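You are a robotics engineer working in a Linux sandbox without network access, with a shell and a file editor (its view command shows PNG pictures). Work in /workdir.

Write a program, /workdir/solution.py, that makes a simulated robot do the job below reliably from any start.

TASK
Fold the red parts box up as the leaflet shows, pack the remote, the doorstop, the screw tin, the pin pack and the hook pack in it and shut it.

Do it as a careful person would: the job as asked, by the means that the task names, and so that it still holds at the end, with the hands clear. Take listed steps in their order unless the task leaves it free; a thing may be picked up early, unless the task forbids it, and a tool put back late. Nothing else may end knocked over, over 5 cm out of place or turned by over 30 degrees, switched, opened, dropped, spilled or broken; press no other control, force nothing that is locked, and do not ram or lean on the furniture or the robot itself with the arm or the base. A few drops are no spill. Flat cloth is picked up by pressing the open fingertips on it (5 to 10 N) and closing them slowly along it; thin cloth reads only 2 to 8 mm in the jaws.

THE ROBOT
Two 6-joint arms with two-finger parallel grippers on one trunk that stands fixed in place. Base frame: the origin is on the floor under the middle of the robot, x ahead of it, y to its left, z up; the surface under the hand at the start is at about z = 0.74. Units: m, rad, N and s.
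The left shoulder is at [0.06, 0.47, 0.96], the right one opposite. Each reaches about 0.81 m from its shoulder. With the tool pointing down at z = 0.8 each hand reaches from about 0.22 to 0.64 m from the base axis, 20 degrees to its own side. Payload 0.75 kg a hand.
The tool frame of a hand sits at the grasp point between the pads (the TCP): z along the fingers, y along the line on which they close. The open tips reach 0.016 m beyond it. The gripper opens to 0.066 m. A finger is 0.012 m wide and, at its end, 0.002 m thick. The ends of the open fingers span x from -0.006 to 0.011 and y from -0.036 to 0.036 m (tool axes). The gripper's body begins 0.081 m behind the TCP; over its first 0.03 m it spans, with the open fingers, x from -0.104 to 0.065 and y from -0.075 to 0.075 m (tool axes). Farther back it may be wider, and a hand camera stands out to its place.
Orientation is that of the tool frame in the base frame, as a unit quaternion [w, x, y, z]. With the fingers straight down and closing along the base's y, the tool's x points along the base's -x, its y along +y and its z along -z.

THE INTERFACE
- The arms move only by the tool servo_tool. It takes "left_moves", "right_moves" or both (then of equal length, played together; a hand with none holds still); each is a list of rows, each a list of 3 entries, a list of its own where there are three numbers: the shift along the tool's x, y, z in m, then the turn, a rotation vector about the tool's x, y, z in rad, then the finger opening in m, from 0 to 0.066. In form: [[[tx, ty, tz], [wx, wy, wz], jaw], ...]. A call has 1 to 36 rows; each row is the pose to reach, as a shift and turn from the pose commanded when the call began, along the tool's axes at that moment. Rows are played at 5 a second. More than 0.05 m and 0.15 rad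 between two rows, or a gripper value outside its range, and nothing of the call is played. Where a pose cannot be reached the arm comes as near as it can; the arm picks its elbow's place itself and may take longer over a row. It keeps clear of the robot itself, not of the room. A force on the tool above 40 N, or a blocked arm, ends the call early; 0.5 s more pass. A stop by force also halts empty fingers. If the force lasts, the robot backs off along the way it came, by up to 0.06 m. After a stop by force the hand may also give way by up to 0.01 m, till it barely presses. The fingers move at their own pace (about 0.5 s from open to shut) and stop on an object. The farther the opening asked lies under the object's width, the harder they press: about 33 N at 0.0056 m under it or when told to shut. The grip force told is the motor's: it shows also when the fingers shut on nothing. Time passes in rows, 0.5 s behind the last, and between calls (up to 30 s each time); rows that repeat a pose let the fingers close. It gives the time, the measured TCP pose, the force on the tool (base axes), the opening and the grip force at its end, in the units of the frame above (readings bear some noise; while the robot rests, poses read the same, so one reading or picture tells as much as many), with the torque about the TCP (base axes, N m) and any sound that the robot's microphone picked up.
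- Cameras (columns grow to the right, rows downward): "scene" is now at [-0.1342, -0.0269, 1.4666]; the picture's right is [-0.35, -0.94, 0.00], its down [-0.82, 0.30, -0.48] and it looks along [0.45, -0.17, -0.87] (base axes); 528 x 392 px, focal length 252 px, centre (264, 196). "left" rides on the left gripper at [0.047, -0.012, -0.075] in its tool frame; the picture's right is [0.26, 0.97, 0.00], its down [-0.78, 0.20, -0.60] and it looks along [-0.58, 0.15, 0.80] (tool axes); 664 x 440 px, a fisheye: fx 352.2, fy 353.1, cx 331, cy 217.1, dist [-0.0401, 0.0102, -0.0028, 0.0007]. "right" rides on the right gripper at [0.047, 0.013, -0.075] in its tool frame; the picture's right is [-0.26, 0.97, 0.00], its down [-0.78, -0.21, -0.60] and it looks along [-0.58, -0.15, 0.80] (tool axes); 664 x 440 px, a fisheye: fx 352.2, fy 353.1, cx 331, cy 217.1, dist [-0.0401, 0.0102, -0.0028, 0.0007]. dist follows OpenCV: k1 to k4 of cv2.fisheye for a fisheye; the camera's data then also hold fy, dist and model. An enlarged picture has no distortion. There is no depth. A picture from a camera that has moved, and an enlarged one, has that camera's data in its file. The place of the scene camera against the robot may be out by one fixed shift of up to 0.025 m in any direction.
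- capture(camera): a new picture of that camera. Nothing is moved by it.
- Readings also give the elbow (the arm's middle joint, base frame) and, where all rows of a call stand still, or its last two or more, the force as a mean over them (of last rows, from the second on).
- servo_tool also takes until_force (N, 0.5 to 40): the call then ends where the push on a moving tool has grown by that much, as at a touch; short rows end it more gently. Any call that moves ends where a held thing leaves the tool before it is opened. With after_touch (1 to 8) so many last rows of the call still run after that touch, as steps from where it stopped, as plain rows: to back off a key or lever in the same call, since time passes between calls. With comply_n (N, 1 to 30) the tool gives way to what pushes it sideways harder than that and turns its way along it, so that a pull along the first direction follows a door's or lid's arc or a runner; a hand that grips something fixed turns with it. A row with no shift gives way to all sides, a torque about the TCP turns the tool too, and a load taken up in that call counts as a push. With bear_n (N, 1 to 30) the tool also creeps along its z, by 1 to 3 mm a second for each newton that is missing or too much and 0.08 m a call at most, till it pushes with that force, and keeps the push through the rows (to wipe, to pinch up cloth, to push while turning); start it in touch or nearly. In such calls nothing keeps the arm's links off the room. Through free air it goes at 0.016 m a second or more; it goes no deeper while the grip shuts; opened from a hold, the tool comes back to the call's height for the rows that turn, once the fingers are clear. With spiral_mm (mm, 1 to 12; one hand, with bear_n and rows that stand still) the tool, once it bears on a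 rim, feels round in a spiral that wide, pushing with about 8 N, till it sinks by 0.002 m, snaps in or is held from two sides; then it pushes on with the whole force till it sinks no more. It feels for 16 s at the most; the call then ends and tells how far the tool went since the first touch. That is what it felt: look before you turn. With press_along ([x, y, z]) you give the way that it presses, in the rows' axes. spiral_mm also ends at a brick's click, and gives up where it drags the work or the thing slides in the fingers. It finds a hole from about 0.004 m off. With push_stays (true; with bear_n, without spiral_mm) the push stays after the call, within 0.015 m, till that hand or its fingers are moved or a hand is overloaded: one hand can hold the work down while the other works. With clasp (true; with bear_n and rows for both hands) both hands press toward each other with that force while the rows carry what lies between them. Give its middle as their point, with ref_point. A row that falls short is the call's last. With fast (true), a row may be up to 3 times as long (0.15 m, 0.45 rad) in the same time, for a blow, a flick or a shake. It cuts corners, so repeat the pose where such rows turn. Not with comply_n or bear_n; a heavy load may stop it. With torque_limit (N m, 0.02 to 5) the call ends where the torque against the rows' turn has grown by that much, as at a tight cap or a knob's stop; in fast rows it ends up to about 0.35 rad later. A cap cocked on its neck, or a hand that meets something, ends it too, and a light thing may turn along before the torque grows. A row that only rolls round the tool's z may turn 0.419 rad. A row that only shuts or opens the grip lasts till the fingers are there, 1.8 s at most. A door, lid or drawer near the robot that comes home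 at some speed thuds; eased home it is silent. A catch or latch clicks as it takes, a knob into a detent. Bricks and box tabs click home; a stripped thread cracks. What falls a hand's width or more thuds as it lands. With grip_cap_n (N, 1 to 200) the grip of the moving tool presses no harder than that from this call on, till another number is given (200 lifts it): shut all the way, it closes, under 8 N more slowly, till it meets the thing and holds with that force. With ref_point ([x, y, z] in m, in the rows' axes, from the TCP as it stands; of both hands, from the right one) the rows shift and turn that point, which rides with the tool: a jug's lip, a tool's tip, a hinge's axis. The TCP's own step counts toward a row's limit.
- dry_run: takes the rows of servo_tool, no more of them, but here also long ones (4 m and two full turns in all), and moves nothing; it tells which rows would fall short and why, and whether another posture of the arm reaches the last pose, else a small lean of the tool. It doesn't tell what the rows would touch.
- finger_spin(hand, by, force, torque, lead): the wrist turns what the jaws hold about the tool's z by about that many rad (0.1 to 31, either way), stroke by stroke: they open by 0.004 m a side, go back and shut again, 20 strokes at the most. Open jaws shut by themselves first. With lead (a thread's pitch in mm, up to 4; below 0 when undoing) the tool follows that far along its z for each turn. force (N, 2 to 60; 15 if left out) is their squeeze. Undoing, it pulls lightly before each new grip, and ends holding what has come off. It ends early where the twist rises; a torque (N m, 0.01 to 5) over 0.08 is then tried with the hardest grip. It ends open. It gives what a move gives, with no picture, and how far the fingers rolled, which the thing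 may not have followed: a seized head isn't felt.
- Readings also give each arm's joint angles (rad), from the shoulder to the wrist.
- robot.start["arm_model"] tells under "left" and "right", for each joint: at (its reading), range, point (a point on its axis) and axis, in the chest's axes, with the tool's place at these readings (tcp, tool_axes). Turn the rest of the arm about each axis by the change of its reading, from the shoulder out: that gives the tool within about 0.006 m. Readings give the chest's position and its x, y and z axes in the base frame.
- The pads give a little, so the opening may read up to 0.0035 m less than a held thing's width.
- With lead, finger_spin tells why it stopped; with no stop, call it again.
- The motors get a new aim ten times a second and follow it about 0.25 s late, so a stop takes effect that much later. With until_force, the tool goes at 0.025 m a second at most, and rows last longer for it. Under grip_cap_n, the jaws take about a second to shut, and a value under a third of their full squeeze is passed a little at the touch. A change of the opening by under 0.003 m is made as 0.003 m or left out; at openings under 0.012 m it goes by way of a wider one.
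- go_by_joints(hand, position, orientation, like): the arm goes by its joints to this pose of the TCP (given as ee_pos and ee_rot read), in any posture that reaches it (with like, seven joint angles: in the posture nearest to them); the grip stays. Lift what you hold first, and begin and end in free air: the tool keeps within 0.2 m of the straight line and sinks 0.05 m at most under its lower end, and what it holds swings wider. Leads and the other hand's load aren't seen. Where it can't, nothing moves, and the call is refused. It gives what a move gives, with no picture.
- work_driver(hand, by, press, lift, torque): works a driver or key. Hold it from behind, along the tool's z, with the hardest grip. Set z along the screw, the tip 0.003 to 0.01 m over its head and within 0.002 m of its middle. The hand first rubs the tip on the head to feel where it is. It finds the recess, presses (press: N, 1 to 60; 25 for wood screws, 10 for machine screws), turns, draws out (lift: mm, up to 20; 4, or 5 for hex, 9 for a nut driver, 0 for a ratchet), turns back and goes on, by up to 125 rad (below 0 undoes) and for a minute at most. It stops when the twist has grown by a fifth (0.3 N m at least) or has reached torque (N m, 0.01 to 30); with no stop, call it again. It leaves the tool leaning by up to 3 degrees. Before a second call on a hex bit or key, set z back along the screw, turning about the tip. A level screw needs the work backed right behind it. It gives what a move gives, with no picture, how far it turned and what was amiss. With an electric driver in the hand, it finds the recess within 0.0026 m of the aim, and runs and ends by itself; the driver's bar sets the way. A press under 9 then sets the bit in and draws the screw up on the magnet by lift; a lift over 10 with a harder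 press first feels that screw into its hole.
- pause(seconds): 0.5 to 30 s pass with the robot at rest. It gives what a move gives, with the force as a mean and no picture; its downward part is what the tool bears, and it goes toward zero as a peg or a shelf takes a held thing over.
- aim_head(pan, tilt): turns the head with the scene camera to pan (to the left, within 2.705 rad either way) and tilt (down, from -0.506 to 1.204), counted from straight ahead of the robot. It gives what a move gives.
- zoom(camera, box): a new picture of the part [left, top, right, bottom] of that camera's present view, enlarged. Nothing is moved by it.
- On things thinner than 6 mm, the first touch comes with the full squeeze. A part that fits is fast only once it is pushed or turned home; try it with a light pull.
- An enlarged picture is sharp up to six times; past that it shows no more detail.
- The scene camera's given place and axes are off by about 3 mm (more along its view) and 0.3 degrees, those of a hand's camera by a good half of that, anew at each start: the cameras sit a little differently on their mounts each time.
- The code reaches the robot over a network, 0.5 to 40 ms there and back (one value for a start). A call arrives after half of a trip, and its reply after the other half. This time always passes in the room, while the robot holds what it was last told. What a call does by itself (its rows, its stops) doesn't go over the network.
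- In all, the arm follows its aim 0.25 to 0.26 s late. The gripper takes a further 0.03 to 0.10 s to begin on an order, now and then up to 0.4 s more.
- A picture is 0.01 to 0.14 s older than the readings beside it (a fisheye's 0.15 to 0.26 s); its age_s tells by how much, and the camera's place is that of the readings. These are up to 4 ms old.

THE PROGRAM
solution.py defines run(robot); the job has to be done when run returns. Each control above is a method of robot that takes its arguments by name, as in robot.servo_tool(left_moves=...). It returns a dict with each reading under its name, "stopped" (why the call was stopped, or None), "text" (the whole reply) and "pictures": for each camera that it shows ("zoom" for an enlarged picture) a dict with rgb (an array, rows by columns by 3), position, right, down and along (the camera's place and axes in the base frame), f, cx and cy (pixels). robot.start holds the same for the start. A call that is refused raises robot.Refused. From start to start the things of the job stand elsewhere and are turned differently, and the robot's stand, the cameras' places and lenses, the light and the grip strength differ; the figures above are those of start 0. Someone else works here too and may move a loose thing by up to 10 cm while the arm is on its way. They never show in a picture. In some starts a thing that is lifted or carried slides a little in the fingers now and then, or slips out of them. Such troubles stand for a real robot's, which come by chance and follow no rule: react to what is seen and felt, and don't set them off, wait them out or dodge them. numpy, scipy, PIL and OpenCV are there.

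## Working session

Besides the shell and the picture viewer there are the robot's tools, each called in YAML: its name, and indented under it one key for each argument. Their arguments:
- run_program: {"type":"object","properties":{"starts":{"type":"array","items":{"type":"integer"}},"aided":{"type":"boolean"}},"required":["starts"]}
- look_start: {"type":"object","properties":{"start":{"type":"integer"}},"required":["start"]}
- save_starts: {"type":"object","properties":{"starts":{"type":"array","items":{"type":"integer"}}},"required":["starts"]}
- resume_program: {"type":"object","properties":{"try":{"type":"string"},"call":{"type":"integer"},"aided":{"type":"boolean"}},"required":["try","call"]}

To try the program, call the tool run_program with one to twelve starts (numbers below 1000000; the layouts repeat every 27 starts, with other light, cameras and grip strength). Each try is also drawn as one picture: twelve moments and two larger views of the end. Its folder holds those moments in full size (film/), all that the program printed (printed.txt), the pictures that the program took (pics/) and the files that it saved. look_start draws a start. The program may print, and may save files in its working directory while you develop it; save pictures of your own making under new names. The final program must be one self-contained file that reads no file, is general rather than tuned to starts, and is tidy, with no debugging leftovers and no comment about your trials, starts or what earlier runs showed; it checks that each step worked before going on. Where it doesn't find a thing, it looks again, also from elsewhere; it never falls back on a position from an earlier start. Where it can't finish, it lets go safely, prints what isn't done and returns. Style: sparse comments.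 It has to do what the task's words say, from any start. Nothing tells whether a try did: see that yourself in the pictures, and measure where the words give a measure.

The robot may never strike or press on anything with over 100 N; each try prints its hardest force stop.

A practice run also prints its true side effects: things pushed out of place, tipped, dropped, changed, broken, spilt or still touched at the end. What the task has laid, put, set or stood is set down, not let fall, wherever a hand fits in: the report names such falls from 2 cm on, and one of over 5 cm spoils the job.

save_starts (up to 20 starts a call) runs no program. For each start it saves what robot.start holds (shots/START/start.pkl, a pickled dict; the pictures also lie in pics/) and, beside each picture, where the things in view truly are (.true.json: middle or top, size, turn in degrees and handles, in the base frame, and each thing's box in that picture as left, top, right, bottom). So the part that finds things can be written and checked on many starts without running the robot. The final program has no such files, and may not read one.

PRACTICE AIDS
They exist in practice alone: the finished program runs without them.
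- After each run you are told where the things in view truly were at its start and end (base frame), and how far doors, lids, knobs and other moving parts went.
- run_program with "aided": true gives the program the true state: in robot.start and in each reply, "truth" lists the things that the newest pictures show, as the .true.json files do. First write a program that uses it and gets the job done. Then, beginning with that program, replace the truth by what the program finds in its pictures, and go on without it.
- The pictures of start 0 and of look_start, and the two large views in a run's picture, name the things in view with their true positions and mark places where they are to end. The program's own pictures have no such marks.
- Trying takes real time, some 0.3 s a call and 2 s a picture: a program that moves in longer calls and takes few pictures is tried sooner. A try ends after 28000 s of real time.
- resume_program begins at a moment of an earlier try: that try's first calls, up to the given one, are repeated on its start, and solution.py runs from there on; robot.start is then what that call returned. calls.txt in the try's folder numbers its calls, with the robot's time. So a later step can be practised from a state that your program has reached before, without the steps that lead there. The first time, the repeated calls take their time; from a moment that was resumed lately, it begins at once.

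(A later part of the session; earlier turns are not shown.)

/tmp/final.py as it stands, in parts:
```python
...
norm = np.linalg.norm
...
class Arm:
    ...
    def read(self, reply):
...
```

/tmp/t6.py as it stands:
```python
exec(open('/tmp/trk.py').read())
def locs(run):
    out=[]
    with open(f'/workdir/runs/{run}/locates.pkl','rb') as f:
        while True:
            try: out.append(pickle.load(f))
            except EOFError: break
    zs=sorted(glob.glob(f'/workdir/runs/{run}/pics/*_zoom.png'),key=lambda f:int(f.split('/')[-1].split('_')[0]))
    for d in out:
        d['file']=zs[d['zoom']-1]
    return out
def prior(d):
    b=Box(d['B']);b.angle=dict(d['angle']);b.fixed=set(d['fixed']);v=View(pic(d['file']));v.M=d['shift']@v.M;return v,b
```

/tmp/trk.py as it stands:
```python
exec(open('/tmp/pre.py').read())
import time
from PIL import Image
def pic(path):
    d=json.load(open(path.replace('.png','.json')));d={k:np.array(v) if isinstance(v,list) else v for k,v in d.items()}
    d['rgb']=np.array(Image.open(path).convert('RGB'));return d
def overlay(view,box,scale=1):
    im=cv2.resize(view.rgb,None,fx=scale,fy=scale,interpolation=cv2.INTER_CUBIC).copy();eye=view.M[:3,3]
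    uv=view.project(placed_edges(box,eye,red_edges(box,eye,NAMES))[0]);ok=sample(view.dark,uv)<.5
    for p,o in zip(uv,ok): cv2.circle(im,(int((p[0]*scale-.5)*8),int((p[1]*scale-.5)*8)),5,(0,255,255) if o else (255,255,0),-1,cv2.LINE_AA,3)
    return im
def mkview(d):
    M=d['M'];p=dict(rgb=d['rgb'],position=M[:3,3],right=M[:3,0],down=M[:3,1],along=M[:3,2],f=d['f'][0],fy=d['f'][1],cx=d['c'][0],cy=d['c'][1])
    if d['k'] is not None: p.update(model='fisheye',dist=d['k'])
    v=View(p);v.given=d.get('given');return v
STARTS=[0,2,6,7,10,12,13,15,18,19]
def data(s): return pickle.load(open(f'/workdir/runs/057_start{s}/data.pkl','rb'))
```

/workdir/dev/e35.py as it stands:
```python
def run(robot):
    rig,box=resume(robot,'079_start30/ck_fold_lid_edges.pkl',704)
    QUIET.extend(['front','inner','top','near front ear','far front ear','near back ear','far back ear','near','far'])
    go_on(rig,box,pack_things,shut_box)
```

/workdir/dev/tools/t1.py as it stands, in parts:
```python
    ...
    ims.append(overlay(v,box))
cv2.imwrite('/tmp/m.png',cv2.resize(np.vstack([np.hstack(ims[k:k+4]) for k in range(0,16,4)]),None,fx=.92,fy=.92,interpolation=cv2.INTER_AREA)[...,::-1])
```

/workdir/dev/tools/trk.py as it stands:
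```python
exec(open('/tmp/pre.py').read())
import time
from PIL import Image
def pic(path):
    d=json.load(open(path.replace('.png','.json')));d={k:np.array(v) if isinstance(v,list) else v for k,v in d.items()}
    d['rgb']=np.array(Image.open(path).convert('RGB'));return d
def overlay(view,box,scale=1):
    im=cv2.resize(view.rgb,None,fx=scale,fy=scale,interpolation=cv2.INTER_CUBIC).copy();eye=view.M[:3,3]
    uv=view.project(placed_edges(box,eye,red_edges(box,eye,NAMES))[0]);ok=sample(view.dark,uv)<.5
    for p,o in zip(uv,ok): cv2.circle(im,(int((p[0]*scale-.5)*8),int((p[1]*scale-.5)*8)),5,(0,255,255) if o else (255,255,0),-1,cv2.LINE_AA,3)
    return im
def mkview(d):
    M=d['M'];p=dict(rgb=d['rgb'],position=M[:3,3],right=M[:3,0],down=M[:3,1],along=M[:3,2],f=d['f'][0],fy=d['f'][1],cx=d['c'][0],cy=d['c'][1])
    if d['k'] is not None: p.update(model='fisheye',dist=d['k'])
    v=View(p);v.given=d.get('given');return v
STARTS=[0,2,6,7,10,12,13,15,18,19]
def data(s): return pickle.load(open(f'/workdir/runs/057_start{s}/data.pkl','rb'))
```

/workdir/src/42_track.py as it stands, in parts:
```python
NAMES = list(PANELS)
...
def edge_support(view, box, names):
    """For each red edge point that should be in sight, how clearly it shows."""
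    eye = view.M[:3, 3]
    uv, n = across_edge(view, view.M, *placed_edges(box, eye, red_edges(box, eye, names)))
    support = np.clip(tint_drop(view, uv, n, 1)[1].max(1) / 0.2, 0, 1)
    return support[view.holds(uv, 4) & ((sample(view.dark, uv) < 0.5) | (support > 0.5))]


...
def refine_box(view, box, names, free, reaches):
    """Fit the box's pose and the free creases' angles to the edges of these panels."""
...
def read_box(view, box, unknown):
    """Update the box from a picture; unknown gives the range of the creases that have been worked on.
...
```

run_program:
  starts: [38,41,43,44]
  aided: true

```text
start 38: the program ran to its end; ended at 1493 s after 903 calls; force stops 0; side effects: none; picture: runs/081_start38/film.png
truly, at the start (base frame, m): red parts box middle [0.335, -0.248, 0.741], turned 175.0 degrees; remote middle [0.393, 0.096, 0.749], turned -89.0 degrees; red parts box inside top [0.335, -0.25, 0.743], turned 175.0 degrees; doorstop middle [0.415, 0.196, 0.751], turned 99.0 degrees; screw tin middle [0.302, 0.188, 0.75], turned 136.0 degrees; pin pack middle [0.518, 0.154, 0.75], turned 79.0 degrees; hook pack middle [0.501, -0.011, 0.75], turned -41.0 degrees; red parts box front wall middle [0.346, -0.131, 0.741], turned to -0.0 degrees (shut 90.0, open 0.0); red parts box wall top middle [0.349, -0.101, 0.741], turned to -0.0 degrees (shut 90.0, open 0.0); red parts box inner wall middle [0.352, -0.072, 0.741], turned to -0.0 degrees (shut 90.0, open 0.0); red parts box right front ear middle [0.219, -0.12, 0.741], turned to -0.0 degrees (shut 90.0, open 0.0); red parts box left front ear middle [0.473, -0.143, 0.741], turned to -0.0 degrees (shut 90.0, open 0.0); red parts box right side middle [0.208,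 -0.237, 0.741], turned to 0.0 degrees (shut 90.0, open 0.0); red parts box left side middle [0.463, -0.26, 0.741], turned to 0.0 degrees (shut 90.0, open 0.0); red parts box back wall middle [0.324, -0.366, 0.741], turned to -0.0 degrees (shut 90.0, open 0.0); top hub middle [0.28, 0.29, 0.756], turned 90.0 degrees
truly, at the end (base frame, m): red parts box middle [0.384, -0.17, 0.741], turned -180.0 degrees; remote middle [0.441, -0.175, 0.752], turned -178.0 degrees; red parts box inside top [0.384, -0.171, 0.743], turned -180.0 degrees; screw tin middle [0.393, -0.218, 0.753], turned 43.0 degrees; pin pack middle [0.332, -0.134, 0.753], turned 0.0 degrees; hook pack middle [0.333, -0.211, 0.753], turned 0.0 degrees; tension knob middle [0.28, 0.38, 0.752], turned 90.0 degrees; worn brake middle [0.28, 0.475, 0.756], turned 90.0 degrees; top hub middle [0.28, 0.29, 0.756], turned 90.0 degrees; film dispenser stand middle [0.405, 0.425, 0.817], turned -90.0 degrees; new brake middle [0.39, 0.29, 0.756], turned 90.0 degrees; narrow film roll middle [0.49, 0.29, 0.79], turned 90.0 degrees; scrap tray middle [0.43, 0.578, 0.754], turned -90.0 degrees
truly, parts that move: red parts box front wall turns from 90 (shut) to 0 (open) degrees: -0 at the start, -3.1 to 91.4 on the way, 89.6 at the end; red parts box wall top turns from 90 (shut) to 0 (open) degrees: -0 at the start, -0.2 to 79.9 on the way, 78.1 at the end; red parts box inner wall turns from 90 (shut) to 0 (open) degrees: -0 at the start, -0 to 154.9 on the way, 101 at the end; red parts box right front ear turns from 90 (shut) to 0 (open) degrees: -0 at the start, -15.8 to 156 on the way, 89.6 at the end; red parts box left front ear turns from 90 (shut) to 0 (open) degrees: -0 at the start, -15.8 to 149.7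 on the way, 89.6 at the end; red parts box right side turns from 90 (shut) to 0 (open) degrees: 0 at the start, 0 to 142 on the way, 88.6 at the end; red parts box left side turns from 90 (shut) to 0 (open) degrees: 0 at the start, 0 to 142 on the way, 89.3 at the end; red parts box back wall turns from 90 (shut) to 0 (open) degrees: -0 at the start, -0.7 to 90.5 on the way, 89.3 at the end
1 lid=68 nbe=90 top=78
   tuck [68.  89.9  1.9] 0.1 [-1.1 -0.8 -0.6]       [0.384, -0.17, 0.741] 0/0 back=90 fbe=90 ffe=90 flap=89 front=90 inner=101 lid=68 nbe=90 top=78
   tuck [68.  99.9  2.5] -2.0 [-1.9 -2.5  0.3]       [0.384, -0.17, 0.741] 0/0 back=90 fbe=90 ffe=90 flap=106 front=90 inner=101 lid=68 nbe=90 top=78
   tuck [ 68.  110.    2.5] -1.0 [-1.6 -1.5  0.1]       [0.384, -0.17, 0.741] 0/0 back=90 fbe=90 ffe=90 flap=115 front=90 inner=101 lid=68 nbe=90 top=78
   tuck [ 68.  110.    1.9] -1.2 [-1.6 -1.7  0.1]       [0.384, -0.17, 0.741] 0/0 back=90 fbe=90 ffe=90 flap=115 front=90 inner=101 lid=68 nbe=90 top=78
   tuck [ 72.  110.    1.2] -0.4 [-1.8 -1.   0.2]       [0.384, -0.17, 0.741] 0/0 back=90 fbe=90 ffe=90 flap=113 front=90 inner=101 lid=73 nbe=90 top=78
   tuck [ 76.  110.    0.8] 0.2 [-1.9 -1.2  1.9]       [0.384, -0.17, 0.741] 0/0 back=89 fbe=90 ffe=90 flap=110 front=90 inner=101 lid=78 nbe=90 top=78
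   tuck [ 79.  110.    0.6] 2.0 [-1.7  0.4 -1.6]       [0.384, -0.17, 0.741] 0/0 back=89 fbe=90 ffe=90 flap=106 front=90 inner=101 lid=83 nbe=90 top=78
eased    t=1465 l tip [ 3.8 72.3 71.3] off [ 0.8 -0.7 -0.5] rot [-0.1 -0.   0.1] F [-10.2  12.3   1.8] w 0.0279 0.1
       [0.384, -0.17, 0.741] 0/0 back=89 fbe=91 ffe=90 flap=94 front=90 inner=101 lid=82 nbe=90 top=78
on lid   t=1470 r tip [11.7 28.6 79.2] off [1.7 1.5 2.4] rot [ 0.2 -0.4 -0. ] F [-2.  -2.1  3.1] w 0.0503 0.0
       [0.384, -0.17, 0.741] 0/0 far=89 ffe=90 fw=90 flap=94 front=90 inner=101 lid=83 nfe=90 top=78
press    t=1474 r tip [11.7 28.2 74.5] off [1.7 0.6 0.8] rot [ 0.  -0.3 -0.2] F [-0.4 -1.   2.2] w 0.0503 0.0
       [0.384, -0.17, 0.741] 0/0 far=89 ffe=90 fw=90 flap=93 front=90 inner=101 lid=84 nw=92 top=78
press    t=1475 r tip [11.4 28.3 69.5] off [ 1.4 -0.1  1.1] rot [-0.1 -0.  -0.3] F [-0.7 -1.1  4.5] w 0.05 0.1
       [0.384, -0.17, 0.741] 0/0 far=89 ffe=90 fw=90 flap=92 front=90 inner=101 lid=86 nw=92 top=78
press    t=1476 r tip [11.2 28.7 63.1] off [ 1.2 -0.3  0.2] rot [-0.1  0.  -0.2] F [-0.3 -0.7  5. ] w 0.05 0.1
       [0.384, -0.17, 0.741] 0/0 far=89 ffe=90 fw=90 flap=90 front=90 inner=101 lid=89 nw=92 top=78
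press    t=1477 r tip [11.1 29.1 58.2] off [ 1.1 -0.2  0.6] rot [ 0.1 -0.1 -0.2] F [ 2.  -0.3  6. ] w 0.0503 0.0
       [0.384, -0.17, 0.741] 0/0 far=89 ffe=90 fw=90 flap=89 front=90 inner=101 lid=91 nfe=90 top=78
   locate 0.97 [ 0.392 -0.175] -0.4 back=88 lid=90 near=87 nbe=91 far=89 fbe=90 | T [0.384, -0.17, 0.741] 0/0 
CHECKPOINT shut_box call 903

start 41: the program ran to its end; ended at 1454 s after 954 calls; force stops 5, the hardest at 43 N; side effects: none; picture: runs/081_start41/film.png
truly, at the start (base frame, m): red parts box middle [0.453, -0.185, 0.741], turned 146.0 degrees; remote middle [0.366, 0.13, 0.749], turned -101.0 degrees; red parts box inside top [0.452, -0.186, 0.743], turned 146.0 degrees; doorstop middle [0.381, 0.221, 0.751], turned -13.0 degrees; screw tin middle [0.52, 0.195, 0.75], turned -143.0 degrees; pin pack middle [0.553, 0.107, 0.75], turned -167.0 degrees; hook pack middle [0.647, 0.131, 0.75], turned -13.0 degrees; red parts box right side middle [0.347, -0.112, 0.741], turned to 0.0 degrees (shut 90.0, open 0.0); red parts box right front ear middle [0.414, -0.016, 0.741], turned to -0.0 degrees (shut 90.0, open 0.0); red parts box right back ear middle [0.281, -0.209, 0.741], turned to 0.0 degrees (shut 90.0, open 0.0); top hub middle [0.33, 0.34, 0.756], turned 90.0 degrees; new brake middle [0.44, 0.34, 0.756], turned 90.0 degrees; red parts box front wall middle [0.52, -0.087, 0.741], turned to -0.0 degrees (shut 90.0, open 0.0); red parts box wall top middle [0.537, -0.063, 0.741], turned to -0.0 degrees (shut 90.0, open 0.0); narrow film roll middle [0.54, 0.34, 0.79], turned 90.0 degrees; red parts box back wall middle [0.386, -0.282, 0.741], turned to -0.0 degrees (shut 90.0, open 0.0)
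truly, at the end (base frame, m): red parts box inside top [0.387, -0.172, 0.743], turned -179.0 degrees; hook pack middle [0.332, -0.216, 0.753], turned 1.0 degrees; tension knob middle [0.33, 0.43, 0.752], turned 90.0 degrees; top hub middle [0.33, 0.34, 0.756], turned 90.0 degrees; worn brake middle [0.33, 0.525, 0.756], turned 90.0 degrees; new brake middle [0.44, 0.34, 0.756], turned 90.0 degrees; film dispenser stand middle [0.455, 0.475, 0.817], turned -90.0 degrees; narrow film roll middle [0.54, 0.34, 0.79], turned 90.0 degrees
truly, parts that move: red parts box right side turns from 90 (shut) to 0 (open) degrees: 0 at the start, 0 to 141.5 on the way, 88.6 at the end; red parts box right front ear turns from 90 (shut) to 0 (open) degrees: -0 at the start, -14.2 to 153.2 on the way, 89.6 at the end; red parts box right back ear turns from 90 (shut) to 0 (open) degrees: 0 at the start, -14.2 to 155.2 on the way, 89.7 at the end; red parts box front wall turns from 90 (shut) to 0 (open) degrees: -0 at the start, -3.9 to 90.6 on the way, 89.6 at the end; red parts box wall top turns from 90 (shut) to 0 (open) degrees: -0 at the start, -0.1 to 80.5 on the way, 78.9 at the end; red parts box back wall turns from 90 (shut) to 0 (open) degrees: -0 at the start, -0.8 to 90.3 on the way, 88.8 at the end; red parts box inner wall turns from 90 (shut) to 0 (open) degrees: -0 at the start, -0 to 155.1 on the way, 100.2 at the end; red parts box right lid wing turns from 90 (shut) to 0 (open) degrees: 0 at the start, 0 to 159.5 on the way, 92.4 at the end
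6 front=90 inner=100 lid=68 nbe=90 top=79
   tuck [68.  89.1  1.7] 0.1 [0.6 0.2 1.2]       [0.386, -0.17, 0.741] 1/0 back=90 fbe=90 ffe=90 flap=86 front=90 inner=100 lid=68 nbe=90 top=79
   tuck [68.  99.5  2.4] -0.6 [-0.7 -0.5  1.2]       [0.386, -0.17, 0.741] 1/0 back=90 fbe=90 ffe=90 flap=100 front=90 inner=100 lid=68 nbe=90 top=79
   tuck [ 68.  110.    2.8] -1.9 [-0.4 -2.4  1.6]       [0.386, -0.17, 0.741] 1/0 back=89 fbe=90 ffe=90 flap=114 front=90 inner=100 lid=69 nbe=90 top=79
   tuck [ 68. 110.   2.] -2.2 [-0.4 -3.2  2.4]       [0.386, -0.17, 0.741] 1/0 back=88 fbe=90 ffe=90 flap=115 front=90 inner=100 lid=70 nbe=90 top=79
   tuck [ 72. 110.   1.] 0.6 [-0.5 -1.1  0.8]       [0.386, -0.17, 0.741] 1/0 back=87 fbe=89 ffe=90 flap=108 front=90 inner=100 lid=75 nbe=90 top=79
   tuck [ 76.  110.    0.9] 2.6 [-0.3  0.5 -0.5]       [0.386, -0.17, 0.741] 1/0 back=87 fbe=89 ffe=90 flap=103 front=90 inner=100 lid=81 nbe=90 top=79
   tuck [ 79.  110.    1.4] 2.7 [ 0.4  0.5 -0. ]       [0.387, -0.17, 0.741] 1/0 back=87 fbe=89 ffe=90 flap=103 front=90 inner=100 lid=84 nbe=89 top=79
eased    t=1426 l tip [ 4.8 72.1 73.6] off [ 1.8 -0.8  1.8] rot [-0.2  0.   0.3] F [-9.3 13.5  2. ] w 0.0281 0.0
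       [0.387, -0.17, 0.741] 1/0 back=89 fbe=90 ffe=90 flap=94 front=90 inner=100 lid=82 nbe=90 top=79
on lid   t=1431 r tip [11.8 28.9 78.2] off [1.8 1.8 1.4] rot [ 0.3 -0.1 -0.6] F [-2.5 -0.4  4.3] w 0.0498 0.1
       [0.387, -0.17, 0.741] 1/0 far=89 ffe=90 fw=90 flap=92 front=90 inner=100 lid=84 nfe=90 top=79
press    t=1435 r tip [10.9 28.8 72.4] off [ 0.9  1.2 -1.2] rot [-0.1 -0.1 -0.3] F [0.6 0.3 4.5] w 0.0498 0.0
       [0.387, -0.17, 0.741] 1/0 far=89 ffe=90 fw=90 flap=91 front=90 inner=100 lid=86 nw=92 top=79
press    t=1436 r tip [10.9 29.6 67.3] off [ 0.9  1.1 -1.1] rot [-0.1 -0.2 -0.1] F [0.9 0.2 5.2] w 0.0498 0.0
       [0.387, -0.17, 0.741] 1/0 far=89 ffe=90 fw=90 flap=90 front=90 inner=100 lid=88 nw=92 top=79
press    t=1437 r tip [10.5 29.9 61.2] off [ 0.5  1.  -1.8] rot [-0.  -0.  -0.1] F [0.9 0.8 4.5] w 0.0498 0.3
       [0.387, -0.17, 0.741] 1/0 far=89 ffe=90 fw=90 flap=88 front=90 inner=100 lid=91 nw=92 top=79
press    t=1438 r tip [10.4 30.2 56.2] off [ 0.4  0.9 -1.4] rot [ 0.1 -0.1  0.1] F [2.3 2.3 6.1] w 0.0498 0.0
       [0.387, -0.17, 0.741] 1/0 far=89 ffe=90 fw=90 flap=86 front=90 inner=100 lid=93 nfe=90 top=79
   locate 0.97 [ 0.384 -0.177] 0.2 back=87 lid=92 near=88 nbe=90 far=90 fbe=89 | T [0.387, -0.17, 0.741] 1/0 
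CHECKPOINT shut_box call 954

start 43: the program ran to its end; ended at 1404 s after 841 calls; force stops 0; side effects: none; picture: runs/081_start43/film.png
truly, at the start (base frame, m): red parts box middle [0.473, -0.238, 0.741], turned 179.0 degrees; remote middle [0.347, -0.012, 0.749], turned -84.0 degrees; red parts box inside top [0.473, -0.239, 0.743], turned 179.0 degrees; doorstop middle [0.469, 0.129, 0.751], turned 60.0 degrees; screw tin middle [0.348, 0.082, 0.75], turned -114.0 degrees; pin pack middle [0.641, 0.149, 0.75], turned -66.0 degrees; hook pack middle [0.552, 0.023, 0.75], turned 139.0 degrees; red parts box right side middle [0.345, -0.235, 0.741], turned to 0.0 degrees (shut 90.0, open 0.0); top hub middle [0.33, 0.24, 0.756], turned 90.0 degrees; new brake middle [0.44, 0.24, 0.756], turned 90.0 degrees; red parts box right front ear middle [0.347, -0.118, 0.741], turned to -0.0 degrees (shut 90.0, open 0.0); narrow film roll middle [0.54, 0.24, 0.79], turned 90.0 degrees; red parts box right back ear middle [0.343, -0.353, 0.741], turned to 0.0 degrees (shut 90.0, open 0.0); red parts box front wall middle [0.475, -0.119, 0.741], turned to -0.0 degrees (shut 90.0, open 0.0); tension knob middle [0.33, 0.33, 0.752], turned 90.0 degrees; red parts box wall top middle [0.476, -0.089, 0.741], turned to -0.0 degrees (shut 90.0, open 0.0)
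truly, at the end (base frame, m): red parts box inside top [0.386, -0.183, 0.743], turned 180.0 degrees; pin pack middle [0.334, -0.15, 0.753], turned 178.0 degrees; worn brake middle [0.33, 0.425, 0.756], turned 90.0 degrees; tension knob middle [0.33, 0.33, 0.752], turned 90.0 degrees; top hub middle [0.33, 0.24, 0.756], turned 90.0 degrees; film dispenser stand middle [0.455, 0.375, 0.817], turned -90.0 degrees; new brake middle [0.44, 0.24, 0.756], turned 90.0 degrees; scrap tray middle [0.48, 0.528, 0.754], turned -90.0 degrees
truly, parts that move: red parts box right side turns from 90 (shut) to 0 (open) degrees: 0 at the start, 0 to 142.8 on the way, 88.7 at the end; red parts box right front ear turns from 90 (shut) to 0 (open) degrees: -0 at the start, -18 to 156.2 on the way, 89.6 at the end; red parts box right back ear turns from 90 (shut) to 0 (open) degrees: 0 at the start, -17.9 to 158.7 on the way, 89.4 at the end; red parts box front wall turns from 90 (shut) to 0 (open) degrees: -0 at the start, -2.7 to 92.2 on the way, 89.5 at the end; red parts box wall top turns from 90 (shut) to 0 (open) degrees: -0 at the start, -0.2 to 81.8 on the way, 80.5 at the end; red parts box back wall turns from 90 (shut) to 0 (open) degrees: -0 at the start, -1.1 to 90.2 on the way, 87.8 at the end; red parts box inner wall turns from 90 (shut) to 0 (open) degrees: -0 at the start, -0 to 154.9 on the way, 98.7 at the end; red parts box left side turns from 90 (shut) to 0 (open) degrees: 0 at the start, 0 to 141.1 on the way, 89.4 at the end
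=99 lid=69 nbe=91 top=80
   tuck [68.  88.9  1.1] -2.6 [ 1.3 -2.6 -0.3]       [0.386, -0.181, 0.741] 0/0 back=89 fbe=90 ffe=90 flap=90 front=90 inner=99 lid=70 nbe=91 top=80
   tuck [68.  99.5  1. ] -1.0 [ 1.5 -0.9 -0.3]       [0.386, -0.181, 0.741] 0/0 back=88 fbe=90 ffe=90 flap=96 front=90 inner=99 lid=70 nbe=91 top=80
   tuck [ 68.  110.    1.3] -0.6 [ 2.5 -2.   2.5]       [0.386, -0.181, 0.741] 0/0 back=87 fbe=90 ffe=90 flap=106 front=90 inner=99 lid=71 nbe=91 top=80
   tuck [ 68.  110.    0.8] -0.6 [ 2.5 -2.1  2.5]       [0.386, -0.181, 0.741] 0/0 back=87 fbe=90 ffe=90 flap=106 front=90 inner=99 lid=71 nbe=91 top=80
   tuck [ 72.  110.    0.4] 2.2 [2.3 0.3 0.6]       [0.386, -0.181, 0.741] 0/0 back=86 fbe=90 ffe=90 flap=101 front=90 inner=99 lid=77 nbe=90 top=80
   tuck [ 76.  110.    0.7] 2.3 [2.4 0.5 0. ]       [0.386, -0.181, 0.741] 0/0 back=86 fbe=89 ffe=90 flap=101 front=90 inner=99 lid=81 nbe=89 top=80
   tuck [ 79.  110.    1.1] 2.0 [ 3.1  0.1 -0.6]       [0.386, -0.181, 0.741] 0/0 back=87 fbe=89 ffe=90 flap=102 front=90 inner=99 lid=84 nbe=89 top=80
eased    t=1376 l tip [ 3.4 70.9 71.1] off [ 0.4 -2.1 -0.7] rot [ 0. -0. -0.] F [-11.7  14.4   2. ] w 0.0302 0.0
       [0.386, -0.181, 0.741] 0/0 back=88 fbe=89 ffe=90 flap=92 front=90 inner=99 lid=85 nbe=89 top=80
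on lid   t=1382 r tip [10.3 26.3 76.7] off [ 0.3 -0.8 -0.1] rot [-0.2  0.1  0.1] F [-2.6 -2.   3.4] w 0.0498 0.0
       [0.386, -0.181, 0.741] 0/0 far=89 ffe=90 fw=90 flap=92 front=90 inner=99 lid=84 nfe=90 top=80
press    t=1385 r tip [10.8 26.7 73.3] off [ 0.8 -1.  -0.4] rot [-0.  -0.2  0.1] F [ 2.2 -0.1  6.1] w 0.0498 0.4
       [0.386, -0.181, 0.741] 0/0 far=89 ffe=90 fw=90 flap=92 front=90 inner=99 lid=84 nw=88 top=80
press    t=1386 r tip [ 9.8 26.4 67.1] off [-0.2 -2.  -1.2] rot [-0.3  0.2  0.1] F [-0.3 -1.8  4.2] w 0.0498 0.1
       [0.386, -0.181, 0.741] 0/0 far=89 ffe=90 fw=90 flap=91 front=90 inner=99 lid=87 nw=88 top=80
press    t=1387 r tip [ 9.8 27.7 60.8] off [-0.2 -1.3 -2.2] rot [-0.2 -0.1  0.1] F [3.3 0.1 6.1] w 0.0498 0.1
       [0.386, -0.181, 0.741] 0/0 far=89 ffe=90 fw=90 flap=90 front=90 inner=99 lid=89 nw=88 top=80
press    t=1389 r tip [ 9.6 27.9 55.3] off [-0.4 -1.4 -2.3] rot [-0.1 -0.1 -0.1] F [ 2.9 -0.5  5.6] w 0.0498 0.0
       [0.386, -0.181, 0.741] 0/0 far=89 ffe=90 fw=90 flap=88 front=90 inner=99 lid=92 nfe=90 top=80
   locate 0.97 [ 0.388 -0.181] -0.2 back=88 lid=91 near=87 nbe=93 far=90 fbe=91 | T [0.386, -0.181, 0.741] 0/0 
CHECKPOINT shut_box call 841

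start 44: the program ran to its end; ended at 1569 s after 974 calls; force stops 1, the hardest at 40 N; side effects: none; picture: runs/081_start44/film.png
truly, at the start (base frame, m): red parts box middle [0.366, -0.251, 0.741], turned 156.0 degrees; remote middle [0.318, 0.009, 0.749], turned -53.0 degrees; red parts box inside top [0.365, -0.252, 0.743], turned 156.0 degrees; doorstop middle [0.349, 0.131, 0.751], turned -11.0 degrees; screw tin middle [0.45, 0.07, 0.75], turned 65.0 degrees; pin pack middle [0.603, 0.097, 0.75], turned -89.0 degrees; hook pack middle [0.553, -0.027, 0.75], turned -7.0 degrees; top hub middle [0.28, 0.24, 0.756], turned 90.0 degrees; new brake middle [0.39, 0.24, 0.756], turned 90.0 degrees; narrow film roll middle [0.49, 0.24, 0.79], turned 90.0 degrees; red parts box right side middle [0.249, -0.199, 0.741], turned to 0.0 degrees (shut 90.0, open 0.0); red parts box right front ear middle [0.297, -0.091, 0.741], turned to -0.0 degrees (shut 90.0, open 0.0); red parts box front wall middle [0.414, -0.143, 0.741], turned to -0.0 degrees (shut 90.0, open 0.0); tension knob middle [0.28, 0.33, 0.752], turned 90.0 degrees; red parts box inner wall middle [0.438, -0.088, 0.741], turned to -0.0 degrees (shut 90.0, open 0.0); red parts box wall top middle [0.426, -0.115, 0.741], turned to -0.0 degrees (shut 90.0, open 0.0)
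truly, at the end (base frame, m): red parts box inside top [0.388, -0.175, 0.743], turned -179.0 degrees; pin pack middle [0.335, -0.14, 0.753], turned -179.0 degrees; hook pack middle [0.336, -0.213, 0.753], turned 2.0 degrees; worn brake middle [0.28, 0.425, 0.756], turned 90.0 degrees; tension knob middle [0.28, 0.33, 0.752], turned 90.0 degrees; top hub middle [0.28, 0.24, 0.756], turned 90.0 degrees; film dispenser stand middle [0.405, 0.375, 0.817], turned -90.0 degrees; scrap tray middle [0.43, 0.528, 0.754], turned -90.0 degrees; new brake middle [0.39, 0.24, 0.756], turned 90.0 degrees; narrow film roll middle [0.49, 0.24, 0.79], turned 90.0 degrees
truly, parts that move: red parts box right side turns from 90 (shut) to 0 (open) degrees: 0 at the start, 0 to 140.3 on the way, 88.5 at the end; red parts box right front ear turns from 90 (shut) to 0 (open) degrees: -0 at the start, -11.8 to 155.7 on the way, 89.6 at the end; red parts box front wall turns from 90 (shut) to 0 (open) degrees: -0 at the start, -1 to 90.6 on the way, 89.6 at the end; red parts box inner wall turns from 90 (shut) to 0 (open) degrees: -0 at the start, -0 to 155 on the way, 100.4 at the end; red parts box wall top turns from 90 (shut) to 0 (open) degrees: -0 at the start, -0.2 to 80.2 on the way, 78.7 at the end; red parts box right back ear turns from 90 (shut) to 0 (open) degrees: 0 at the start, -11.7 to 154.4 on the way, 90.6 at the end; red parts box lid flap turns from 90 (shut) to 0 (open) degrees: 0 at the start, 0 to 118.4 on the way, 87.2 at the end; red parts box left lid wing turns from 90 (shut) to 0 (open) degrees: 0 at the start, 0 to 158.5 on the way, 90.2 at the end
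lap=91 front=90 inner=100 lid=68 nbe=90 top=79
   tuck [68.  99.   1.8] -1.3 [ 0.4 -2.2  1.4]       [0.388, -0.174, 0.741] 1/0 back=90 fbe=90 ffe=90 flap=102 front=90 inner=100 lid=68 nbe=90 top=79
   tuck [ 68.  110.    2.2] 0.0 [ 0.5 -0.9  1.8]       [0.388, -0.174, 0.741] 1/0 back=90 fbe=90 ffe=90 flap=110 front=90 inner=100 lid=68 nbe=90 top=79
   tuck [ 68.  110.    1.9] -0.2 [ 0.8 -1.2  1. ]       [0.388, -0.174, 0.741] 1/0 back=90 fbe=90 ffe=90 flap=111 front=90 inner=100 lid=68 nbe=90 top=79
   tuck [ 72.  110.    1.5] -1.1 [ 0.7 -2.2  3.7]       [0.388, -0.174, 0.741] 1/0 back=90 fbe=90 ffe=90 flap=111 front=90 inner=100 lid=71 nbe=90 top=79
   tuck [ 76.  110.    0.9] -0.1 [ 1.  -1.4  3.3]       [0.388, -0.174, 0.741] 1/0 back=89 fbe=90 ffe=90 flap=110 front=90 inner=100 lid=76 nbe=90 top=79
   tuck [ 79.  110.    0.5] 1.5 [ 1.1 -0.7  1.1]       [0.388, -0.174, 0.741] 1/0 back=88 fbe=89 ffe=90 flap=106 front=90 inner=100 lid=82 nbe=89 top=79
STOP 954 servo_tool stopped in row 4 (left hand): the held thing left the tool; the commanded pose is now the measured one
eased    t=1540 l tip [ 2.4 72.  70.3] off [-0.6 -1.  -1.5] rot [-0.1  0.  -0.3] F [ 2.6 -3.9  3.4] w 0.0285 0.0
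       [0.388, -0.174, 0.741] 1/0 back=89 fbe=90 ffe=90 flap=94 front=90 inner=100 lid=83 nbe=91 top=79
on lid   t=1546 r tip [11.8 28.2 78. ] off [1.8 1.1 1.2] rot [ 0.5 -0.2 -0. ] F [ 0.3 -1.1  3.7] w 0.0501 0.0
       [0.388, -0.174, 0.741] 1/0 far=89 ffe=90 fw=90 flap=94 front=90 inner=100 lid=83 nfe=90 top=79
press    t=1549 r tip [10.6 28.3 73.3] off [ 0.6  0.6 -0.4] rot [0.2 0.  0.1] F [1.7 0.6 5.4] w 0.0501 0.1
       [0.388, -0.174, 0.741] 1/0 far=89 ffe=90 fw=90 flap=93 front=90 inner=100 lid=84 nw=93 top=79
press    t=1551 r tip [10.8 29.2 67. ] off [ 0.8  0.7 -1.4] rot [0.3 0.1 0.1] F [ 1.1 -0.7  5.3] w 0.0501 0.0
       [0.388, -0.174, 0.741] 1/0 far=89 ffe=90 fw=90 flap=92 front=90 inner=100 lid=87 nw=93 top=79
press    t=1552 r tip [10.7 29.1 62.5] off [ 0.7  0.1 -0.5] rot [ 0.4 -0.  -0. ] F [1.6 2.5 4.5] w 0.0501 0.1
       [0.388, -0.174, 0.741] 1/0 far=89 ffe=90 fw=90 flap=90 front=90 inner=100 lid=89 nw=93 top=79
press    t=1553 r tip [10.5 29.3 56.8] off [ 0.5  0.  -0.8] rot [ 0.4  0.  -0. ] F [2.9 1.2 4.7] w 0.0502 0.4
       [0.388, -0.174, 0.741] 1/0 far=89 ffe=90 fw=90 flap=88 front=90 inner=100 lid=92 nfe=90 top=79
   locate 0.96 [ 0.387 -0.177] 0.9 back=89 lid=91 near=88 nbe=91 far=90 fbe=90 | T [0.387, -0.174, 0.741] 1/0 
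CHECKPOINT shut_box call 974
```

```bash
cd /workdir; python3 sumry.py 081 | grep -v "^CK" | sed 's/ [01]\.[89][0-9]*//g; s/ 1\.0//g; s/(right hand): the force on the tool passed[a-z ]*//g; s/\[stopped in row[^]]*\]//g; s/servo_tool stopped in //g' | tr '\n' ' ' | sed 's/=====/\n/g; s/  */ /g; s/PLAN //g; s/box\/in place/shift/g'; echo; for s in 38 41 43 44; do grep -h "TRUE" runs/081_start$s/printed.txt | awk '{printf "%s ", $(NF-2)}'; grep -h "stopped:" runs/081_start$s/printed.txt | grep -i "thing\|finger\|nothing" | tr '\n' ' '; echo; done
```

```text
 081_start38 62s far/up#0 [the edge sticks] 103s far/up#1 130s far/up#2 130s shift#0 170s near/up#0 170s shift#0 [the edge sticks] 224s near/up#1 252s near/up#2 276s shift#0 292s near back ear/in#0 323s far back ear/in#0 347s far front ear/in#0 373s near front ear/in#0 [the box has moved] 384s near front ear/in#1 384s shift#0 437s inner/up#0 [the box has moved] 442s inner/up#1 [the edge sticks] 481s inner/up#2 520s inner/up#3 545s front/up#0 [the edge sticks] 584s front/up#1 720s shift#0 [reach] 835s flap/up#0 835s shift#0 899s far wing/up#0 938s far wing/up#1 962s near wing/up#0 962s shift#0 1032s near wing/up#1 1055s shift#0 remote left remote right doorstop left doorstop right screw tin left screw tin right pin pack left pin pack right hook pack right 1378s back wall/up#0 1420s lid/shut#0 
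 081_start41 61s near/up#0 [STOP 76 row 17 ] 89s near/up#1 [STOP 89 row 17 ] 118s near/up#2 140s near/up#3 140s shift#0 181s far/up#0 181s shift#0 [the edge slipped] 217s far/up#1 [the edge sticks] 257s far/up#2 285s far/up#3 285s shift#0 322s near back ear/in#0 353s far back ear/in#0 377s far front ear/in#0 403s near front ear/in#0 [the box has moved] 414s near front ear/in#1 414s shift#0 466s inner/up#0 [the box has moved] 470s inner/up#1 [the edge sticks] 512s inner/up#2 543s inner/up#3 [STOP 321 pause stopped 40 N (the r] 567s front/up#0 [STOP 338 row 10 ] 604s front/up#1 604s shift#0 [STOP 365 row 1 ] 715s flap/up#0 715s shift#0 776s far wing/up#0 815s far wing/up#1 840s near wing/up#0 840s shift#0 906s near wing/up#1 930s shift#0 remote left remote right doorstop left doorstop right [the thing has moved] doorstop left doorstop right screw tin left screw tin right pin pack left pin pack right drag hook pack left hook pack left hook pack right 1339s back wall/up#0 1381s lid/shut#0 
 081_start43 62s near/up#0 [the edge sticks] 105s near/up#1 137s near/up#2 137s shift#0 0.76 178s far/up#0 178s shift#0 [the edge slipped] 216s far/up#1 [the edge sticks] 256s far/up#2 277s far/up#3 302s near back ear/in#0 333s far back ear/in#0 358s far front ear/in#0 384s near front ear/in#0 [the box has moved] 395s near front ear/in#1 395s shift#0 449s inner/up#0 [the box has moved] 454s inner/up#1 [the edge sticks] 495s inner/up#2 535s inner/up#3 560s front/up#0 [the edge sticks] 601s front/up#1 601s shift#0 720s flap/up#0 720s shift#0 776s far wing/up#0 824s far wing/up#1 849s near wing/up#0 849s shift#0 [the edge slipped] 888s near wing/up#1 934s near wing/up#2 934s shift#0 976s shift#0 remote right doorstop left doorstop right screw tin right pin pack left pin pack right hook pack right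 hook pack right 1260s back wall/up#0 [row 1 steps farther than a row can; nothing moved] 1287s back wall/up#1 1329s lid/shut#0 
 081_start44 63s far/up#0 [the edge slipped] 86s far/up#1 [the edge sticks] 126s far/up#2 155s far/up#3 155s shift#0 196s near/up#0 196s shift#0 [the edge slipped] 235s near/up#1 [the edge sticks] 274s near/up#2 274s shift#0 310s near/up#3 0.68 0.69 0.28 0.26 [the box is not to be seen] 317s near/up#4 0.68 0.7 [the box has moved] 322s near/up#5 0.68 0.72 [the box has moved] 328s near/up#6 0.68 0.7 0.28 0.27 [the box is not to be seen] 333s near/up#7 0.68 0.7 0.28 0.25 [the box is not to be seen] 339s near/up#8 0.68 0.69 0.28 0.26 [the box is not to be seen] 345s near/up#9 0.68 0.7 0.27 0.26 [the box is not to be seen] 351s near/up#10 373s shift#0 389s near back ear/in#0 419s far back ear/in#0 444s far front ear/in#0 470s near front ear/in#0 [the box has moved] 481s near front ear/in#1 518s inner/up#0 [the box has moved] 524s inner/up#1 524s shift#0 [the edge sticks] 581s inner/up#2 620s inner/up#3 646s front/up#0 646s shift#0 [the edge slipped] 684s front/up#1 [the edge sticks] 725s front/up#2 829s flap/up#0 829s shift#0 [the edge slipped] 867s flap/up#1 [STOP 510 row 16 ] 902s flap/up#2 902s shift#0 942s far wing/up#0 990s far wing/up#1 1016s near wing/up#0 1016s shift#0 1070s near wing/up#1 1094s shift#0 remote right doorstop left doorstop right screw tin left screw tin right pin pack left pin pack right pin pack right hook pack right hook pack right 1450s back wall/up#0 1493s lid/shut#0 
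0.749] 0.753] 0.753] 0.754] 0.751] 0.754] 0.75] 0.753] 0.759] 
0.75] 0.752] 0.752] 0.751] 0.755] 0.756] 0.754] 0.75] 0.753] 0.751] 0.754]    stopped: the thing has moved 
0.755] 0.751] 0.754] 0.754] 0.75] 0.753] 0.754] 0.754]    stopped: row 1 steps farther than a row can; nothing moved 
0.752] 0.752] 0.754] 0.753] 0.754] 0.75] 0.753] 0.752] 0.754]    stopped: stopped in row 9 (right hand): the held thing left the tool; the commanded pose is now the measured one 
```

```bash
cd /workdir; grep -n -B4 -A3 "steps farther" runs/081_start43/printed.txt | cut -c1-170; awk '{t=substr($2,3)+0} t>=1260 && t<=1282' runs/081_start43/trace.txt | cut -d'|' -f1 | cut -c1-130; grep -A9 "near is not up 3" runs/081_start44/printed.txt | cut -c1-170; cat > /tmp/t10.py <<'EOF'
exec(open('/tmp/t6.py').read())
L=locs('081_start44');ims=[]
for d in L[:40]:
    if d['unknown']: continue
    v,b=prior(d);q=read_box(v,b,d['unknown'])
    if q<.72 and len(ims)<2: print(d['file'],q,len(edge_support(v,b,NAMES)));ims.append(overlay(v,b,1))
cv2.imwrite('/tmp/m.png',np.hstack(ims)[...,::-1])
EOF
python3 /tmp/t10.py
```

```text
377-CHECKPOINT pack_things call 759
378-STEP the back wall is not up 0 t=1260
379-   locate 0.95 [ 0.391 -0.178] 0.6  | T [0.389, -0.179, 0.741] 1/0 far=89 ffe=90 front=90 inner=99 near=89 nbe=91 nfe=90 top=80
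380-STOP 767 servo_tool stopped in row 14 (right hand): the held thing left the tool; the commanded pose is now the measured one
381:   stopped: row 1 steps farther than a row can; nothing moved
382-   locate 0.95 [ 0.392 -0.18 ] -0.2 back=1 near=88 nbe=92 far=89 fbe=91 | T [0.39, -0.181, 0.741] 0/0 fw=90 flap=67 lid=-1 nw=87
383-STEP the back wall is not up 1 t=1287
384-   locate 0.92 [ 0.392 -0.18 ] -0.2  | T [0.39, -0.181, 0.741] 0/0 back=2 far=89 ffe=90 front=90 inner=99 near=89 nbe=91 nfe=90 top=80
751 t=1260 go_by r n=0 p=[ 299. -620. 1084.] z=[-0.02  0.   -1.  ] w=0.0507 0.2 F=[1.6, -1.2, -5.5] 
760 t=1263 go_by l n=0 p=[ 281. -140.  862.] z=[ 0.03 -0.4  -0.92] w=0.0501 0.0 F=[-5.5, 14.1, 1.0] 
762 t=1265 servo l n=6 p=[ 281. -140.  792.] z=[ 0.03 -0.39 -0.92] w=0.0244 0.1 F=[0.9, -2.6, 4.8] 
763 t=1268 servo l n=8 p=[ 282. -140.  791.] z=[ 0.03 -0.39 -0.92] w=0.0017 33.1 F=[-1.4, 5.9, 21.4] 
764 t=1270 go_by r n=0 p=[ 486. -422.  865.] z=[-0.02  0.   -1.  ] w=0.0507 0.1 F=[-8.6, -0.8, 1.9] 
765 t=1272 servo r n=6 p=[ 486. -422.  784.] z=[-0.02  0.   -1.  ] w=0.03 0.0 F=[3.5, 0.0, 3.9] 
766 t=1275 servo r n=5 p=[ 485. -423.  782.] z=[-0.02  0.   -1.  ] w=0.0022 17.4 F=[-3.1, -1.2, 2.4] 
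767 t=1278 servo r n=31 p=[ 486. -369.  871.] z=[-0.01 -0.36 -0.93] w=0.0 25.8 F=[-1.1, -1.1, -0.6] 
769 t=1280 servo l n=5 p=[ 280. -135.  778.] z=[ 0.02 -0.38 -0.93] w=0.0658 0.0 F=[-5.7, 15.1, 1.0] 
770 t=1282 servo l n=5 p=[ 280. -116.  876.] z=[ 0.03 -0.39 -0.92] w=0.0658 0.1 F=[-0.8, -0.5, -6.8] 
STEP the near is not up 3 t=310
flip 1 0
   locate 0.68 [ 0.433 -0.254] -2.1  | T [0.43, -0.251, 0.742] -1/0 far=80 ffe=-1 near=61
   locate 0.69 [ 0.433 -0.254] -2.0  | T [0.43, -0.251, 0.742] -1/0 far=80 ffe=-1 near=61
   locate 0.28 [ 0.372 -0.267] 12.1  | T [0.43, -0.251, 0.742] -1/0 far=80 ffe=-1 near=61
   locate 0.26 [ 0.564 -0.301] -35.7  | T [0.43, -0.251, 0.742] -1/0 far=80 ffe=-1 near=61
   stopped: the box is not to be seen
   locate 0.98 [ 0.427 -0.254] -1.0 near=64 far=80 | T [0.43, -0.251, 0.742] -1/0 
STEP the near is not up 4 t=317
flip 1 0
/workdir/runs/081_start44/pics/237_zoom.png 0.6811933 440
/workdir/runs/081_start44/pics/238_zoom.png 0.6935245 447
```

View /tmp/m.png

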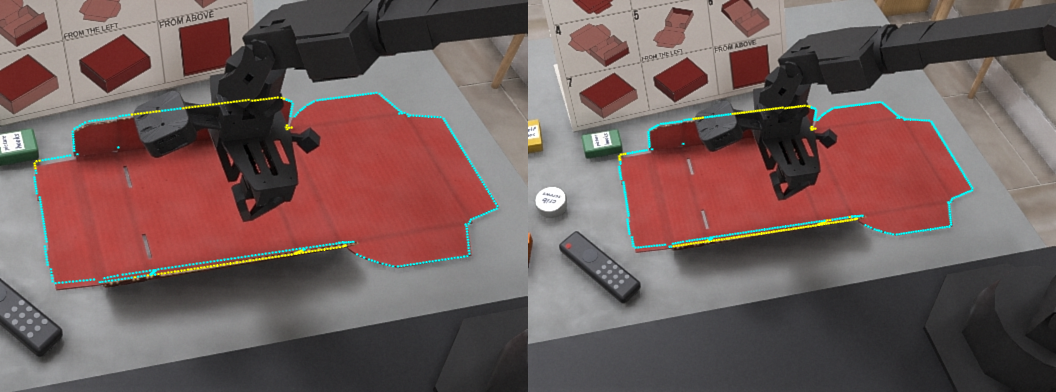

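```bash
cd /workdir; cat > /tmp/t10.py <<'EOF'
exec(open('/tmp/t6.py').read())
rows=[]
for run in sorted(p.split('/')[-2] for p in glob.glob('/workdir/runs/0[78][179]*/locates.pkl')):
  if run=='079_start30': continue
  for d in locs(run):
    if not set(NAMES)<=d['fixed']: continue
    v,b=prior(d);B0=b.B;s=edge_support(v,b,NAMES);q0=s.sum()/max(len(s),150)
    v,b=prior(d);q=read_box(v,b,{});m=norm(b.B[:2,3]-B0[:2,3])*1000
    v,c=prior(d);refine_box(v,c,NAMES,[],(3,2));s=edge_support(v,c,NAMES);q1=s.sum()/max(len(s),150);m1=norm(c.B[:2,3]-B0[:2,3])*1000
    rows.append((q0,q1,q,m1,m))
    if q<.8 or m>3.5: print(run,d['file'].split('/')[-1][:-9],'as is %.2f refined %.2f (%.1f) searched %.2f (%.1f)'%(q0,q1,m1,q,m))
r=np.array(rows);print(len(r),np.percentile(r[:,:3],[0,1,5,50],axis=0))
EOF
python3 /tmp/t10.py | awk 'NR<=200' | sed 's/0[78][0-9]_start//' | cut -c1-80 | awk '{a[NR]=$0} END{for(i=1;i<=NR;i++) if (i%2==1 || i>NR-5) print a[i]}'
```

```text
37 319 as is 0.06 refined 0.47 (12.5) searched 0.91 (21.9)
39 135 as is 0.93 refined 0.90 (0.2) searched 0.76 (2.7)
39 315 as is 0.21 refined 0.54 (8.0) searched 0.96 (16.4)
42 331 as is 0.18 refined 0.55 (8.8) searched 0.97 (17.2)
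45 149 as is 0.75 refined 0.75 (0.3) searched 0.71 (2.9)
45 299 as is 0.21 refined 0.53 (7.1) searched 0.98 (16.0)
28 285 as is 0.07 refined 0.52 (11.7) searched 0.94 (21.2)
32 312 as is 0.07 refined 0.50 (9.6) searched 0.93 (21.0)
35 286 as is 0.06 refined 0.59 (14.0) searched 0.95 (22.0)
38 263 as is 0.05 refined 0.24 (7.9) searched 0.96 (24.4)
41 279 as is 0.06 refined 0.38 (9.4) searched 0.97 (23.3)
43 136 as is 0.79 refined 0.79 (0.3) searched 0.76 (1.6)
43 300 as is 0.20 refined 0.53 (7.5) searched 0.97 (16.6)
44 238 as is 0.95 refined 0.95 (0.3) searched 0.69 (5.1)
44 245 as is 0.96 refined 0.96 (0.4) searched 0.70 (5.5)
44 250 as is 0.97 refined 0.97 (0.4) searched 0.72 (5.1)
44 255 as is 0.95 refined 0.95 (0.3) searched 0.70 (5.0)
44 260 as is 0.96 refined 0.95 (0.4) searched 0.70 (5.1)
44 266 as is 0.95 refined 0.95 (0.4) searched 0.69 (5.3)
44 271 as is 0.96 refined 0.96 (0.4) searched 0.70 (5.4)
44 354 as is 0.24 refined 0.53 (5.7) searched 0.94 (15.0)
403 [[0.0516 0.127  0.6549]
 [0.0591 0.3786 0.6812]
 [0.2177 0.5599 0.8529]
 [0.9571 0.957  0.9578]]
```

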